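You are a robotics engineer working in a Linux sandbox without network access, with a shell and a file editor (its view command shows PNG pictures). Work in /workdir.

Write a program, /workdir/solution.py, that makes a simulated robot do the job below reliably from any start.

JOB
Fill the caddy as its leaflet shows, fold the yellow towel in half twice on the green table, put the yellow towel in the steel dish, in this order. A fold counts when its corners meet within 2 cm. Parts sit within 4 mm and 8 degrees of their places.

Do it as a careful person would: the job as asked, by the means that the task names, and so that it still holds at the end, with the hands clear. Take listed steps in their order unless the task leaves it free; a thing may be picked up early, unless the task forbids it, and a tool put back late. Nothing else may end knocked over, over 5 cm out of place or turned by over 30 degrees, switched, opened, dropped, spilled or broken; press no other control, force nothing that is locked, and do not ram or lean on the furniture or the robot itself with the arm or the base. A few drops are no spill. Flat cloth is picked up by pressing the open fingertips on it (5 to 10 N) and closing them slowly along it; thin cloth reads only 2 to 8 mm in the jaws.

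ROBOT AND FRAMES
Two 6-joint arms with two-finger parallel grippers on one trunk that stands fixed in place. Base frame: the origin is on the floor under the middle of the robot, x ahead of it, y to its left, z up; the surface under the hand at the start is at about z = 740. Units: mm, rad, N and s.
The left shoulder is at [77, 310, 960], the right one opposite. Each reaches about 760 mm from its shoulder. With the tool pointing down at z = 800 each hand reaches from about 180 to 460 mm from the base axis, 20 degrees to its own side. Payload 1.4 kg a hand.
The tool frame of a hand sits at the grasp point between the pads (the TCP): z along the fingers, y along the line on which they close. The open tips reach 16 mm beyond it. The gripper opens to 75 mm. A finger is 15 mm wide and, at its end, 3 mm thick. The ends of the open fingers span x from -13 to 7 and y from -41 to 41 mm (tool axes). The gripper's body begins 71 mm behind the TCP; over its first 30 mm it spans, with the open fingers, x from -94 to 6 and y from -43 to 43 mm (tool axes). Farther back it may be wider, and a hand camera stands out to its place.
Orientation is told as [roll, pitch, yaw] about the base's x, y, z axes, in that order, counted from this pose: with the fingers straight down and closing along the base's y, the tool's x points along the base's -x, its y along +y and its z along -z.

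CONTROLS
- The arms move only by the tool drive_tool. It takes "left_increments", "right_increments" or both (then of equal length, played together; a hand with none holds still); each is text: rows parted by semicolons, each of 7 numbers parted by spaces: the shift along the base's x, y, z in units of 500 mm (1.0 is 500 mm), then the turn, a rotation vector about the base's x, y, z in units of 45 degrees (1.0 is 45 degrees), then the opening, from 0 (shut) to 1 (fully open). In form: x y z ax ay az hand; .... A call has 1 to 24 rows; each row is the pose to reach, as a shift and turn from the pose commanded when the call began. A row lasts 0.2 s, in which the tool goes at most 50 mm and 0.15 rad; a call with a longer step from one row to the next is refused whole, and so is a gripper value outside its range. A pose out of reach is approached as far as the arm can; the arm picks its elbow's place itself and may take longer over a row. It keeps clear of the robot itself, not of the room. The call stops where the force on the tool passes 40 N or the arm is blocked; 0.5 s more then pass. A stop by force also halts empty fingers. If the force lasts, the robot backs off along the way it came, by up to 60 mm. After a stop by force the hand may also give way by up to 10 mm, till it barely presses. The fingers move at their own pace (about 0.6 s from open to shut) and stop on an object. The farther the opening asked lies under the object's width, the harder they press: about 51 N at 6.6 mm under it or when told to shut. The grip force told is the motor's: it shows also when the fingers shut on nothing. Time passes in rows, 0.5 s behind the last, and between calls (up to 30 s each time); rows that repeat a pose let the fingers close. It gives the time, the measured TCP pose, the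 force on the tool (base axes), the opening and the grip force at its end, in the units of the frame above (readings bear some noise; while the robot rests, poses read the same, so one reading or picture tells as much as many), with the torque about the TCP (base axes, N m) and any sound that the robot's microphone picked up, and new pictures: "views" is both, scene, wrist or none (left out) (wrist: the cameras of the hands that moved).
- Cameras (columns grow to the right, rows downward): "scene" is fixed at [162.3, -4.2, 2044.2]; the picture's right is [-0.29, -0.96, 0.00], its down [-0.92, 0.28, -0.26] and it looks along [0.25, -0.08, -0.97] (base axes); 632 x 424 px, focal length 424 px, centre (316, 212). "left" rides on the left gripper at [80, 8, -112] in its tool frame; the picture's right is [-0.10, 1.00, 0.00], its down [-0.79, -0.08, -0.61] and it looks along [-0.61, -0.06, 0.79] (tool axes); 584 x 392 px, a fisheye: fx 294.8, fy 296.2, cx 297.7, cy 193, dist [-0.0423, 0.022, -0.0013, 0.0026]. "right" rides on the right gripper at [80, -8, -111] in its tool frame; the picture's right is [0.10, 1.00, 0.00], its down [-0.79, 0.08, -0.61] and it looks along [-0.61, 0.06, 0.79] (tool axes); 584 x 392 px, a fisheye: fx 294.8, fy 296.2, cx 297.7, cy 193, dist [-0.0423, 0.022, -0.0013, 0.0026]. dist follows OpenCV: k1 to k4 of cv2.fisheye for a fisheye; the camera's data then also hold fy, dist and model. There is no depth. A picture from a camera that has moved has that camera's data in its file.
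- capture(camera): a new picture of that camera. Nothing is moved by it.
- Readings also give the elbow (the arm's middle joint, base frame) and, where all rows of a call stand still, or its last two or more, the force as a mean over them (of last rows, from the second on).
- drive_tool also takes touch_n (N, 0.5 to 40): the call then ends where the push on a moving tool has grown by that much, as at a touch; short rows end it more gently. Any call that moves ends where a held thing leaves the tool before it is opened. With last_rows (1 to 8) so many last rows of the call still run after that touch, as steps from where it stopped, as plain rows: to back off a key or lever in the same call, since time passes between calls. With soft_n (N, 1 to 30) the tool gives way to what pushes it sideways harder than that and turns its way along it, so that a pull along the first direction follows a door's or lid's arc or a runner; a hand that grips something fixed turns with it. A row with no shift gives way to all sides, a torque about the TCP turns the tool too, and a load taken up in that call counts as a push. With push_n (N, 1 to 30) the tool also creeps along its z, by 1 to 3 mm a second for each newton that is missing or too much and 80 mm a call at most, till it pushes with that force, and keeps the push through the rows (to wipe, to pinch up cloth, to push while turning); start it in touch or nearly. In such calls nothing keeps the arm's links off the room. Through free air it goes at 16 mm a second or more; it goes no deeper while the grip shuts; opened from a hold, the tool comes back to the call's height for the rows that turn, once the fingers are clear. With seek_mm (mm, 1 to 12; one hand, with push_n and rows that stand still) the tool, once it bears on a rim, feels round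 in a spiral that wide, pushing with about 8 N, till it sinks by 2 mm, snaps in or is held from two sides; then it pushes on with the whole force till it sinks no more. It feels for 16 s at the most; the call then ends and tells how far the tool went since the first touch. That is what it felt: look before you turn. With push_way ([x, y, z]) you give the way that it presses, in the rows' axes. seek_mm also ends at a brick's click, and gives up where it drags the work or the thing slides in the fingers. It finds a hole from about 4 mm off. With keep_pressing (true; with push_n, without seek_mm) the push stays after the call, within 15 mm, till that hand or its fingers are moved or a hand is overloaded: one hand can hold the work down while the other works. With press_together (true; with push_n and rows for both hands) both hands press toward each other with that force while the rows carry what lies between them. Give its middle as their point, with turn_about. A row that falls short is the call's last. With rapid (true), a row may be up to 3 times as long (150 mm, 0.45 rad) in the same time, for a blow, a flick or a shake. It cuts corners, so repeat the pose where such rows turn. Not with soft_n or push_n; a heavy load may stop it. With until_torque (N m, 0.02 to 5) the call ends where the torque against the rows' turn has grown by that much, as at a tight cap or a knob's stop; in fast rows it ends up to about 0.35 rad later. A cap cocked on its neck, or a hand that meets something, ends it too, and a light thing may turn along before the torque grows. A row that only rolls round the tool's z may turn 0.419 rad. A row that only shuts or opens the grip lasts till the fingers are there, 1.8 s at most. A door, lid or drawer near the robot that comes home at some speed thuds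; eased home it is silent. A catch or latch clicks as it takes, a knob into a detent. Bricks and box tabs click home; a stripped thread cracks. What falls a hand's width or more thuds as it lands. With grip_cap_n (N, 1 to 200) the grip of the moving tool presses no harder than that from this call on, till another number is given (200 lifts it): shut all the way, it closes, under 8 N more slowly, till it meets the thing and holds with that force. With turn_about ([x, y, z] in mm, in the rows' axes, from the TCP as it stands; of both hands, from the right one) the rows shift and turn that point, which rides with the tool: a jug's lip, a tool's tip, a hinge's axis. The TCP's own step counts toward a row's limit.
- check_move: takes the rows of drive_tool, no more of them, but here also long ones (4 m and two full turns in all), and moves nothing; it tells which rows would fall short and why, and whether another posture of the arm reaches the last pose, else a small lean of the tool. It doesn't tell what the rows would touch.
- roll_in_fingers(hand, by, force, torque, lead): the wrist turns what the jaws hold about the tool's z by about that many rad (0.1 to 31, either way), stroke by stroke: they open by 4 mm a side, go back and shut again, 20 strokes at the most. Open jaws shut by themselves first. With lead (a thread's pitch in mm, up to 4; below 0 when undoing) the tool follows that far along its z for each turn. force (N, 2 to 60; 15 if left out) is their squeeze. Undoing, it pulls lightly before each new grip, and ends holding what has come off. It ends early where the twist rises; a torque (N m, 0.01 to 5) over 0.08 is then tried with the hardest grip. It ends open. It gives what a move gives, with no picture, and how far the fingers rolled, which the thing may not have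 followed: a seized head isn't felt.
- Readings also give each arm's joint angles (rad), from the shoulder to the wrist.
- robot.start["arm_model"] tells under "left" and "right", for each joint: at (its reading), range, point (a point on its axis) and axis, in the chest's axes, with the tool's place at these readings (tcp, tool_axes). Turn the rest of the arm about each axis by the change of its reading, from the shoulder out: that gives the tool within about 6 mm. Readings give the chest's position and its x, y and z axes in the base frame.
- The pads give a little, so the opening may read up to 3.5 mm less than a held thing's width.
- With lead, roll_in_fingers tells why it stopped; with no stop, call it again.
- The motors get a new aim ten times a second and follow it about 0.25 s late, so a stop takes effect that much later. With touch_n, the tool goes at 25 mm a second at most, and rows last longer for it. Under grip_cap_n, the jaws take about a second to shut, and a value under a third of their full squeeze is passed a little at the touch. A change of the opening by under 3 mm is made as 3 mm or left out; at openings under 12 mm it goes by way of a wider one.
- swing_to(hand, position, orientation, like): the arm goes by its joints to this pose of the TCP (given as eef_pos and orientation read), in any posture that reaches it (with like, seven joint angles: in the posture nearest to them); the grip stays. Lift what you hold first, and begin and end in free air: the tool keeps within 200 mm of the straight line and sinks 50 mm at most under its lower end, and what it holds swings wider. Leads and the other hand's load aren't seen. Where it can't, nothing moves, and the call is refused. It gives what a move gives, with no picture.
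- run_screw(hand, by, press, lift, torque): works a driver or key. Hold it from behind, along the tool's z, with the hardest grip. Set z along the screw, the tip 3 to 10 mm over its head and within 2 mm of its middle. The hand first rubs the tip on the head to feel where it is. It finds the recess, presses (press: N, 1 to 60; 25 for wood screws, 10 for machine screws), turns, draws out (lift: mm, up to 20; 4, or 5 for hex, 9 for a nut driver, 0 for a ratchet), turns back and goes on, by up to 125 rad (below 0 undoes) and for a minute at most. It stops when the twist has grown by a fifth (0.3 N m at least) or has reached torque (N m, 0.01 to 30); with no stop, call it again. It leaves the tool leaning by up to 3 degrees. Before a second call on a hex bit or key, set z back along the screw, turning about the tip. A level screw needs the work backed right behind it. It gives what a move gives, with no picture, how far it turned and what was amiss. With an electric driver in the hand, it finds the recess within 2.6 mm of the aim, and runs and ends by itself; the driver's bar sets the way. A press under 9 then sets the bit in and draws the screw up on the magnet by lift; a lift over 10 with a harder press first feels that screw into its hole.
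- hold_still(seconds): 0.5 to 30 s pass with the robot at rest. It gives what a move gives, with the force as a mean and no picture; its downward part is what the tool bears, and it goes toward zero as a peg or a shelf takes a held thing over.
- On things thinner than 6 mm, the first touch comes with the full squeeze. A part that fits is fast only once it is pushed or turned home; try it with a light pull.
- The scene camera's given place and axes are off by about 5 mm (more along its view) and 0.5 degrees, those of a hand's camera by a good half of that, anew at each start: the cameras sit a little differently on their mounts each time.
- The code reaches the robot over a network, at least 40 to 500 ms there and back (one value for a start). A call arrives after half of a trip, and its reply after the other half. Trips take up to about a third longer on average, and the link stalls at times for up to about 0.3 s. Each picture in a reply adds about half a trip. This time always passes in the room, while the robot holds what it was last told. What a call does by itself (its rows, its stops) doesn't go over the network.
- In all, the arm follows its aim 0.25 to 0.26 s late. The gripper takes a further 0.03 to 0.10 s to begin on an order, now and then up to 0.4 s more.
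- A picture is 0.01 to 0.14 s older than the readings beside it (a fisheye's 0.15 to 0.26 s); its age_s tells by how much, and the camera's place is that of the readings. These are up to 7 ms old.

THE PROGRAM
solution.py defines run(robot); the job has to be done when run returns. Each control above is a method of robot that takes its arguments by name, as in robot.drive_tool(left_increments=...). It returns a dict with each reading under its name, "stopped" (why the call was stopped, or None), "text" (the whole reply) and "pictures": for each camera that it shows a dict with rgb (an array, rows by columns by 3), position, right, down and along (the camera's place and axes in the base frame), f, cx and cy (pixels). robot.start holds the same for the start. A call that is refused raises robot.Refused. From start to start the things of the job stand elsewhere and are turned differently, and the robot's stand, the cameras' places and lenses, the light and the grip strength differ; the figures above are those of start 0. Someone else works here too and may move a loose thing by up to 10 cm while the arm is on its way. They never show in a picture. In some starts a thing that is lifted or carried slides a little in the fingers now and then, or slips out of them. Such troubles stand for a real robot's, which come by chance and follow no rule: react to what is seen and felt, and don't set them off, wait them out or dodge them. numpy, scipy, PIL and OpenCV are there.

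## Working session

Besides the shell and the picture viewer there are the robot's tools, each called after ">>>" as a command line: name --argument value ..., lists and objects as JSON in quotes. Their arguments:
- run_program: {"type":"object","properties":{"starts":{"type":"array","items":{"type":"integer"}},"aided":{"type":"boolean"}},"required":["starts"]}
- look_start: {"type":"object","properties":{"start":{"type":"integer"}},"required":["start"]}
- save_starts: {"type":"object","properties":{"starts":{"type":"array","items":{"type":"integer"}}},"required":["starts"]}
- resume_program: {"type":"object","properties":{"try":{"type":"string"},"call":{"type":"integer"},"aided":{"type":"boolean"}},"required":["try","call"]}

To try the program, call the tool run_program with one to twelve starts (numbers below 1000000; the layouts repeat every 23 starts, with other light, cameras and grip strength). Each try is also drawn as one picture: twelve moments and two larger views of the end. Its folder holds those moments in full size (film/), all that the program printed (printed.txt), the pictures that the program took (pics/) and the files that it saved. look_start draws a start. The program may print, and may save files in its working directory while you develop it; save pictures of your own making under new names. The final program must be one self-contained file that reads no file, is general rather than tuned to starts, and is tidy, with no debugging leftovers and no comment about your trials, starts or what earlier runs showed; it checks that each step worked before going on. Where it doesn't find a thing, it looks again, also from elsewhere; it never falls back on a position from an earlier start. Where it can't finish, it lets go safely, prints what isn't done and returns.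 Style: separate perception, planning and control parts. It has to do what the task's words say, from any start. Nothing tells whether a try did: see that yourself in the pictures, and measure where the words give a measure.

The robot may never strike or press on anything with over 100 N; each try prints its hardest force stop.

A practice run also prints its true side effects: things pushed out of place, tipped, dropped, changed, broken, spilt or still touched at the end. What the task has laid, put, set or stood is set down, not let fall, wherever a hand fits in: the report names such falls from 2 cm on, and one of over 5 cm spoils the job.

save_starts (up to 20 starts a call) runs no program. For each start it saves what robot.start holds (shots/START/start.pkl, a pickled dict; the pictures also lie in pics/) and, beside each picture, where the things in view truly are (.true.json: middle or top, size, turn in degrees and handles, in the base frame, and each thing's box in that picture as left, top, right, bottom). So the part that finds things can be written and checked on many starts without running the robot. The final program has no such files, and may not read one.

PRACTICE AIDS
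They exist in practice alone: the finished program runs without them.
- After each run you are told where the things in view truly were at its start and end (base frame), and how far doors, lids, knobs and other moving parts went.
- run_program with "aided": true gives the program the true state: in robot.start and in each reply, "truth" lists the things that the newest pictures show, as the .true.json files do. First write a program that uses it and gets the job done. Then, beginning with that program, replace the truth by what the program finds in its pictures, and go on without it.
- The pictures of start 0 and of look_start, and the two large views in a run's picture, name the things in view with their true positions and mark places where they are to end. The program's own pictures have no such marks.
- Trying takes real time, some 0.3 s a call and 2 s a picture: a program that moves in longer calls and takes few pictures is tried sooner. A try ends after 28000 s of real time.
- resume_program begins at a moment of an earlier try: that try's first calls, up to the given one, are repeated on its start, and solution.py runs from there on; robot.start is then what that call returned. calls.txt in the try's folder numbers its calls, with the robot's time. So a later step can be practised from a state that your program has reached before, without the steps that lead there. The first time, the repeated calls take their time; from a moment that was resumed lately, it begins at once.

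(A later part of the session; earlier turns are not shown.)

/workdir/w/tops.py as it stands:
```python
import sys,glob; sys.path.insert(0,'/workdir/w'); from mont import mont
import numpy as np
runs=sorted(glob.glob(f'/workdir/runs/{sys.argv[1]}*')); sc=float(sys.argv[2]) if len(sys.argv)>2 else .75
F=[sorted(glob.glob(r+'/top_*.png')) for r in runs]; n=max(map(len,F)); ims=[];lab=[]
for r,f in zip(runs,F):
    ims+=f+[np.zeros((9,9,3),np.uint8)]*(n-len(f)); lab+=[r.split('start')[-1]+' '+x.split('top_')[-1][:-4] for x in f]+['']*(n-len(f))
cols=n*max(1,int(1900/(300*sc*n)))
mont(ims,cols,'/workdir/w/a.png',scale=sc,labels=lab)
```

>>> run_program --starts '[2,10,21,9]' --aided true

```text
start 2: the program ran to its end; ended at 163 s after 88 calls; force stops 0; side effects: none; picture: runs/011_start2/film.png
truly, at the start (base frame, mm): wooden caddy middle [283.0, 381.0, 752.0], turned -86.0 degrees; lather bowl middle [460.0, 121.0, 761.0], turned 58.0 degrees; lather brush middle [609.0, 392.0, 785.0], turned 142.0 degrees; wax stick middle [381.0, 330.0, 768.0], turned -40.0 degrees; aftershave flask middle [372.0, 179.0, 785.0], turned 4.0 degrees; talc shaker middle [450.0, 227.0, 777.0], turned -47.0 degrees; beard oil middle [610.0, 101.0, 772.0], turned -171.0 degrees; soap cake middle [438.0, 490.0, 753.0], turned 62.0 degrees; bowl lid middle [594.0, 517.0, 753.0], turned -39.0 degrees; yellow towel middle [476.0, -36.0, 758.0], its own corners [[421.0, 38.0, 748.0], [397.0, -118.0, 749.0], [562.0, -187.0, 743.0], [539.0, 10.0, 743.0]], 36% lying open; green table top [560.0, 0.0, 740.0], turned -90.0 degrees; steel dish top [395.0, -385.0, 744.0], turned -90.0 degrees; steel dish middle [395.0, -385.0, 755.0], turned -90.0 degrees
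truly, at the end (base frame, mm): wooden caddy middle [283.0, 381.0, 752.0], turned -86.0 degrees; lather bowl middle [460.0, 121.0, 761.0], turned 58.0 degrees; lather brush middle [609.0, 392.0, 785.0], turned 142.0 degrees; wax stick middle [381.0, 330.0, 768.0], turned -40.0 degrees; aftershave flask middle [372.0, 117.0, 758.0], turned -13.0 degrees; talc shaker middle [450.0, 227.0, 777.0], turned -47.0 degrees; beard oil middle [610.0, 101.0, 772.0], turned -171.0 degrees; soap cake middle [438.0, 490.0, 753.0], turned 62.0 degrees; bowl lid middle [594.0, 517.0, 753.0], turned -39.0 degrees; yellow towel middle [446.0, -158.0, 760.0], its own corners [[404.0, -32.0, 749.0], [440.0, -207.0, 762.0], [426.0, -220.0, 778.0], [372.0, -215.0, 743.0]], 27% lying open; green table top [560.0, 0.0, 740.0], turned -90.0 degrees; steel dish top [395.0, -385.0, 744.0], turned -90.0 degrees; steel dish middle [395.0, -385.0, 755.0], turned -90.0 degrees

start 10: the program ran to its end; ended at 184 s after 86 calls; force stops 0; side effects: none; picture: runs/011_start10/film.png
truly, at the start (base frame, mm): wooden caddy middle [291.0, 224.0, 752.0], turned -85.0 degrees; lather bowl middle [460.0, 87.0, 761.0], turned -161.0 degrees; lather brush middle [404.0, 346.0, 785.0], turned -88.0 degrees; wax stick middle [606.0, 84.0, 768.0], turned -162.0 degrees; aftershave flask middle [470.0, 257.0, 785.0], turned -74.0 degrees; talc shaker middle [584.0, -2.0, 777.0], turned 36.0 degrees; beard oil middle [478.0, 198.0, 772.0], turned -159.0 degrees; soap cake middle [550.0, 84.0, 753.0], turned -155.0 degrees; bowl lid middle [506.0, 389.0, 753.0], turned -138.0 degrees; yellow towel middle [428.0, -141.0, 760.0], its own corners [[433.0, -73.0, 743.0],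 [346.0, -205.0, 747.0], [480.0, -294.0, 743.0], [517.0, -92.0, 743.0]], 31% lying open; green table top [560.0, -100.0, 740.0], turned -90.0 degrees; steel dish top [395.0, -485.0, 744.0], turned -90.0 degrees
truly, at the end (base frame, mm): wooden caddy middle [291.0, 224.0, 752.0], turned -85.0 degrees; lather bowl middle [513.0, 151.0, 761.0], turned -163.0 degrees; lather brush middle [404.0, 346.0, 785.0], turned -88.0 degrees; wax stick middle [606.0, 84.0, 768.0], turned -162.0 degrees; aftershave flask middle [470.0, 257.0, 785.0], turned -74.0 degrees; talc shaker middle [584.0, -2.0, 777.0], turned 36.0 degrees; beard oil middle [478.0, 198.0, 772.0], turned -159.0 degrees; soap cake middle [550.0, 84.0, 753.0], turned -155.0 degrees; bowl lid middle [506.0, 389.0, 753.0], turned -138.0 degrees; yellow towel middle [438.0, -177.0, 749.0], its own corners [[372.0, -25.0, 743.0], [410.0, -51.0, 749.0], [391.0, -319.0, 745.0], [363.0, -293.0, 743.0]], 48% lying open; green table top [560.0, -100.0, 740.0], turned -90.0 degrees; steel dish top [395.0, -485.0, 744.0], turned -90.0 degrees; steel dish middle [395.0, -485.0, 755.0], turned -90.0 degrees

start 21: the program ran to its end; ended at 158 s after 85 calls; force stops 0; side effects: none; picture: runs/011_start21/film.png
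truly, at the start (base frame, mm): wooden caddy middle [292.0, 138.0, 752.0], turned -81.0 degrees; lather bowl middle [388.0, 316.0, 761.0], turned 86.0 degrees; lather brush middle [448.0, 122.0, 785.0], turned 49.0 degrees; wax stick middle [407.0, 28.0, 768.0], turned 94.0 degrees; aftershave flask middle [590.0, 125.0, 785.0], turned 165.0 degrees; talc shaker middle [536.0, 60.0, 777.0], turned -18.0 degrees; beard oil middle [608.0, 265.0, 772.0], turned -174.0 degrees; soap cake middle [510.0, 186.0, 753.0], turned -7.0 degrees; bowl lid middle [531.0, 269.0, 753.0], turned -59.0 degrees; yellow towel middle [463.0, -144.0, 759.0], its own corners [[495.0, -80.0, 743.0], [361.0, -169.0, 752.0], [439.0, -304.0, 743.0], [578.0, -139.0, 745.0]], 33% lying open; green table top [560.0, -150.0, 740.0], turned -90.0 degrees; steel dish top [395.0, -535.0, 744.0], turned -90.0 degrees
truly, at the end (base frame, mm): wooden caddy middle [292.0, 138.0, 752.0], turned -81.0 degrees; lather bowl middle [388.0, 316.0, 761.0], turned 86.0 degrees; lather brush middle [448.0, 122.0, 785.0], turned 49.0 degrees; wax stick middle [407.0, 28.0, 768.0], turned 94.0 degrees; aftershave flask middle [590.0, 125.0, 785.0], turned 165.0 degrees; talc shaker middle [536.0, 60.0, 777.0], turned -18.0 degrees; beard oil middle [608.0, 265.0, 772.0], turned -174.0 degrees; soap cake middle [510.0, 186.0, 753.0], turned -7.0 degrees; bowl lid middle [531.0, 269.0, 753.0], turned -59.0 degrees; yellow towel middle [479.0, -228.0, 753.0], its own corners [[440.0, -149.0, 744.0], [479.0, -114.0, 743.0], [471.0, -371.0, 752.0], [407.0, -326.0, 743.0]], 42% lying open; green table top [560.0, -150.0, 740.0], turned -90.0 degrees; steel dish top [395.0, -535.0, 744.0], turned -90.0 degrees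; steel dish middle [395.0, -535.0, 755.0], turned -90.0 degrees; label feeder middle [441.0, 830.0, 777.0], turned -90.0 degrees

start 9: the program ran to its end; ended at 190 s after 89 calls; force stops 0; side effects: none; picture: runs/011_start9/film.png
truly, at the start (base frame, mm): wooden caddy middle [217.0, 151.0, 752.0], turned -96.0 degrees; lather bowl middle [450.0, -49.0, 761.0], turned 9.0 degrees; lather brush middle [389.0, 75.0, 785.0], turned -28.0 degrees; wax stick middle [453.0, 60.0, 768.0], turned 98.0 degrees; aftershave flask middle [278.0, 356.0, 785.0], turned -90.0 degrees; talc shaker middle [501.0, 203.0, 777.0], turned 173.0 degrees; beard oil middle [448.0, 197.0, 772.0], turned 50.0 degrees; soap cake middle [293.0, -63.0, 753.0], turned -83.0 degrees; bowl lid middle [352.0, 230.0, 753.0], turned 23.0 degrees; yellow towel middle [411.0, -200.0, 761.0], its own corners [[361.0, -127.0, 756.0], [331.0, -274.0, 747.0], [491.0, -346.0, 743.0], [477.0, -138.0, 743.0]], 34% lying open; green table top [460.0, -150.0, 740.0], turned -90.0 degrees; steel dish top [295.0, -535.0, 744.0], turned -90.0 degrees; label feeder middle [341.0, 830.0, 777.0], turned -90.0 degrees
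truly, at the end (base frame, mm): wooden caddy middle [217.0, 151.0, 752.0], turned -96.0 degrees; lather bowl middle [450.0, -49.0, 761.0], turned 9.0 degrees; lather brush middle [389.0, 75.0, 785.0], turned -28.0 degrees; wax stick middle [453.0, 60.0, 768.0], turned 98.0 degrees; aftershave flask middle [278.0, 356.0, 785.0], turned -90.0 degrees; talc shaker middle [501.0, 203.0, 777.0], turned 173.0 degrees; beard oil middle [448.0, 197.0, 772.0], turned 50.0 degrees; soap cake middle [293.0, -62.0, 753.0], turned -83.0 degrees; bowl lid middle [352.0, 230.0, 753.0], turned 23.0 degrees; yellow towel middle [440.0, -225.0, 747.0], its own corners [[331.0, -93.0, 743.0], [365.0, -110.0, 748.0], [354.0, -358.0, 749.0], [351.0, -368.0, 743.0]], 51% lying open; green table top [460.0, -150.0, 740.0], turned -90.0 degrees; steel dish top [295.0, -535.0, 744.0], turned -90.0 degrees; label feeder middle [341.0, 830.0, 777.0], turned -90.0 degrees; steel dish middle [295.0, -535.0, 755.0], turned -90.0 degrees
```

```bash
cd /workdir; cat runs/011_start21/dbg.txt | grep -v "press\|views" | cut -c1-230;  grep -h "SHORT\|TROUBLE\|width\| d corners\|hem" runs/011_start{2,10,9}/dbg.txt | cut -c1-200; python3 w/tops.py 011 0.78
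```

```text
16 a corners [[495, -80, 743], [361, -169, 752], [439, -304, 743], [578, -139, 745]] open 0.33 top 797.0 
carry cost 0.5463996989209847
22 right width 3.5
30 b corners [[497, -85, 743], [395, -319, 744], [658, -350, 743], [618, -120, 744]] open 0.52 top 791.0 
carry cost 0.0
cut stopped in row 4 (right hand): the held thing left the tool; the comma
38 right width 4.4
46 c corners [[497, -86, 743], [285, -92, 743], [406, -333, 743], [620, -122, 743]] open 0.53 top 789.0 
saved c call 46
hem 272.7637204833983
54 left width 4.4
62 right width 3.7
66 hang corners [[331, -132, 836], [285, -125, 1099], [286, -369, 1123], [285, -322, 794]] open 0.08 top 1166.0 
  f [ 1.6 -3.8  1.3] [-0.4  0.2 -0.9] 4.4 3.7 hands [ 269.5 -115.8 1136.3] [ 274.3 -353.3 1156.2]
saved hang call 66
70 apex corners [[455, -139, 743], [520, -121, 891], [526, -368, 921], [396, -323, 743]] open 0.37 top 952.0 
  f [-6.5  5.7 -2.1] [-0.8  0.7 -1. ] 4.4 3.5 hands [ 502.9 -115.8  927.8] [ 524.6 -354.3  954.1]
74 near corners [[455, -139, 743], [514, -118, 794], [504, -368, 807], [407, -326, 743]] open 0.43 top 852.0 
  f [-2.8  3.4 -0.6] [ 1.4  0.6 -0.1] 4.2 3.5 hands [ 494.7 -117.3  831.1] [ 502.8 -355.2  839.6]
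78 down corners [[455, -139, 743], [476, -121, 742], [466, -370, 749], [407, -326, 743]] open 0.42 top 793.0 
  f [-3.3  4.3  0.3] [ 1.9  0.8 -0.5] 4.2 3.5 hands [ 458.5 -118.6  771.6] [ 465.6 -357.6  781. ]
TROUBLE the right hand was stopped on its way 84 [ 485.8 -233.4 1006.2] ['right hand out of reach, approached as far as the arm can: row 6 (row 6: joint 4 at its end (1 is at the shoulder); short by 8.0 mm and 0.017 rad)']
85 d corners [[440, -149, 744], [479, -114, 743], [471, -371, 752], [407, -326, 743]] open 0.42 top 787.0 
saved d call 85
23 right width 3.5
41 right width 3.8
hem 269.4603914995307
58 left width 2.4
TROUBLE the right hand was stopped on its way 60 [ 406.1 -162.5  805. ] ['right hand out of reach, approached as far as the arm can: row 21 (row 21: the arm would meet the other arm; short by 6.0 mm a
66 right width 5.9
SHORT 67 ['right hand out of reach, approached as far as the arm can: row 1 (row 1: the arm would meet the other arm; short by 19.0 mm and 0.087 rad)']
SHORT 80 ['right hand out of reach, approached as far as the arm can: row 6 (row 6: the arm would meet the other arm; short by 7.0 mm and 0.0 rad)']
88 d corners [[404, -32, 749], [440, -207, 762], [426, -220, 778], [372, -215, 743]] open 0.27 top 797.0 
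23 right width 4.6
38 right width 5.0
hem 278.0224815222986
55 left width 3.8
TROUBLE the right hand was stopped on its way 57 [ 366.8 -270.8  805. ] ['right hand out of reach, approached as far as the arm can: row 19 (row 19: the arm would meet the other arm; short by 5.0 mm a
63 right width 3.7
86 d corners [[372, -25, 743], [410, -51, 749], [391, -319, 745], [363, -293, 743]] open 0.48 top 778.0 
23 right width 0.0
30 right width 4.2
44 right width 5.7
hem 273.49169079905033
59 left width 3.8
66 right width 3.8
89 d corners [[331, -93, 743], [365, -110, 748], [354, -358, 749], [351, -368, 743]] open 0.51 top 767.0 
```

View /workdir/w/a.png

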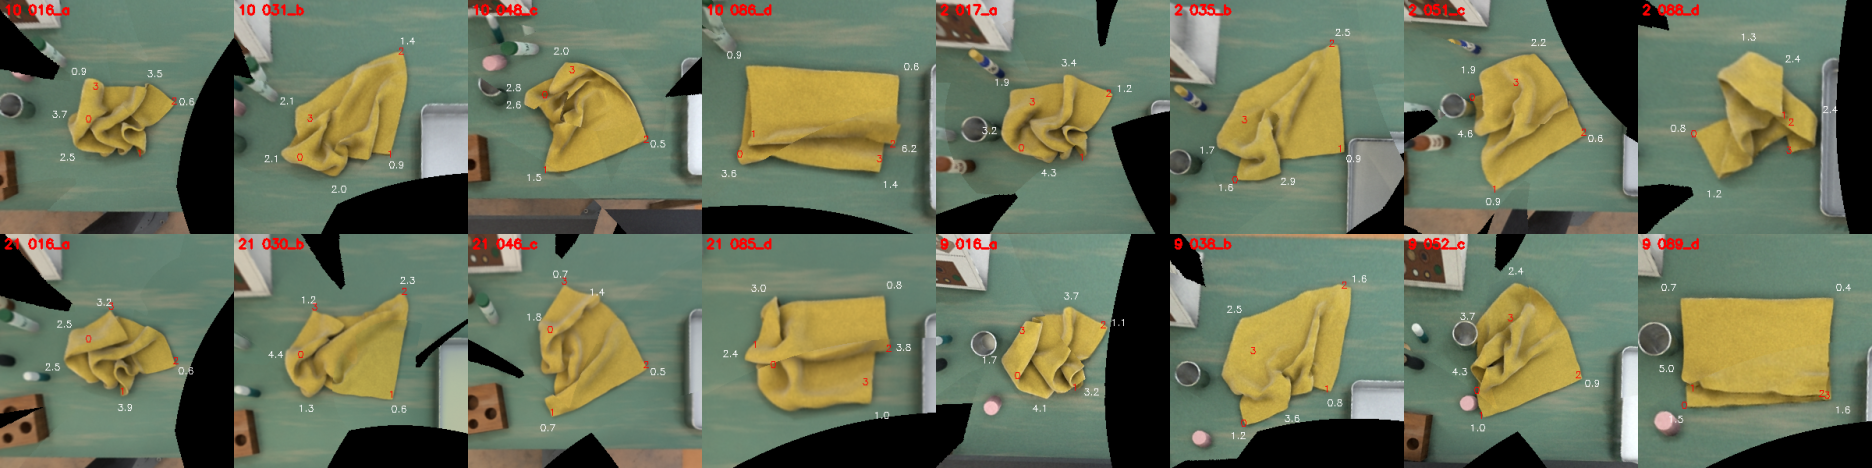

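```bash
cd /workdir; wc -l src/*.py w/*.py; ls runs | tail -20
```

```text
  214 src/a_geom.py
  499 src/b_calib.py
   33 src/c_things.py
  120 src/d_towel.py
   32 src/dev.py
  169 src/e_space.py
  136 src/f_rig.py
   51 src/g_moves.py
   46 src/m0.py
  101 src/x0.py
   78 w/fitlib.py
   41 w/kin0.py
    9 w/lay.py
   12 w/mont.py
   26 w/off.py
   12 w/pics.py
   18 w/t1.py
   57 w/t10.py
   13 w/t11.py
   15 w/t2.py
   30 w/t3.py
   16 w/t4.py
   55 w/t5.py
   21 w/t6.py
   17 w/t7.py
   23 w/t8.py
   20 w/t9.py
    8 w/tops.py
 1872 total
008_start20
008_start3
008_start4
008_start6
008_start8
008_start9
009_start20
009_start21
009_start4
009_start6
009_start8
009_start9
010_start10
010_start2
010_start21
010_start9
011_start10
011_start2
011_start21
011_start9
```

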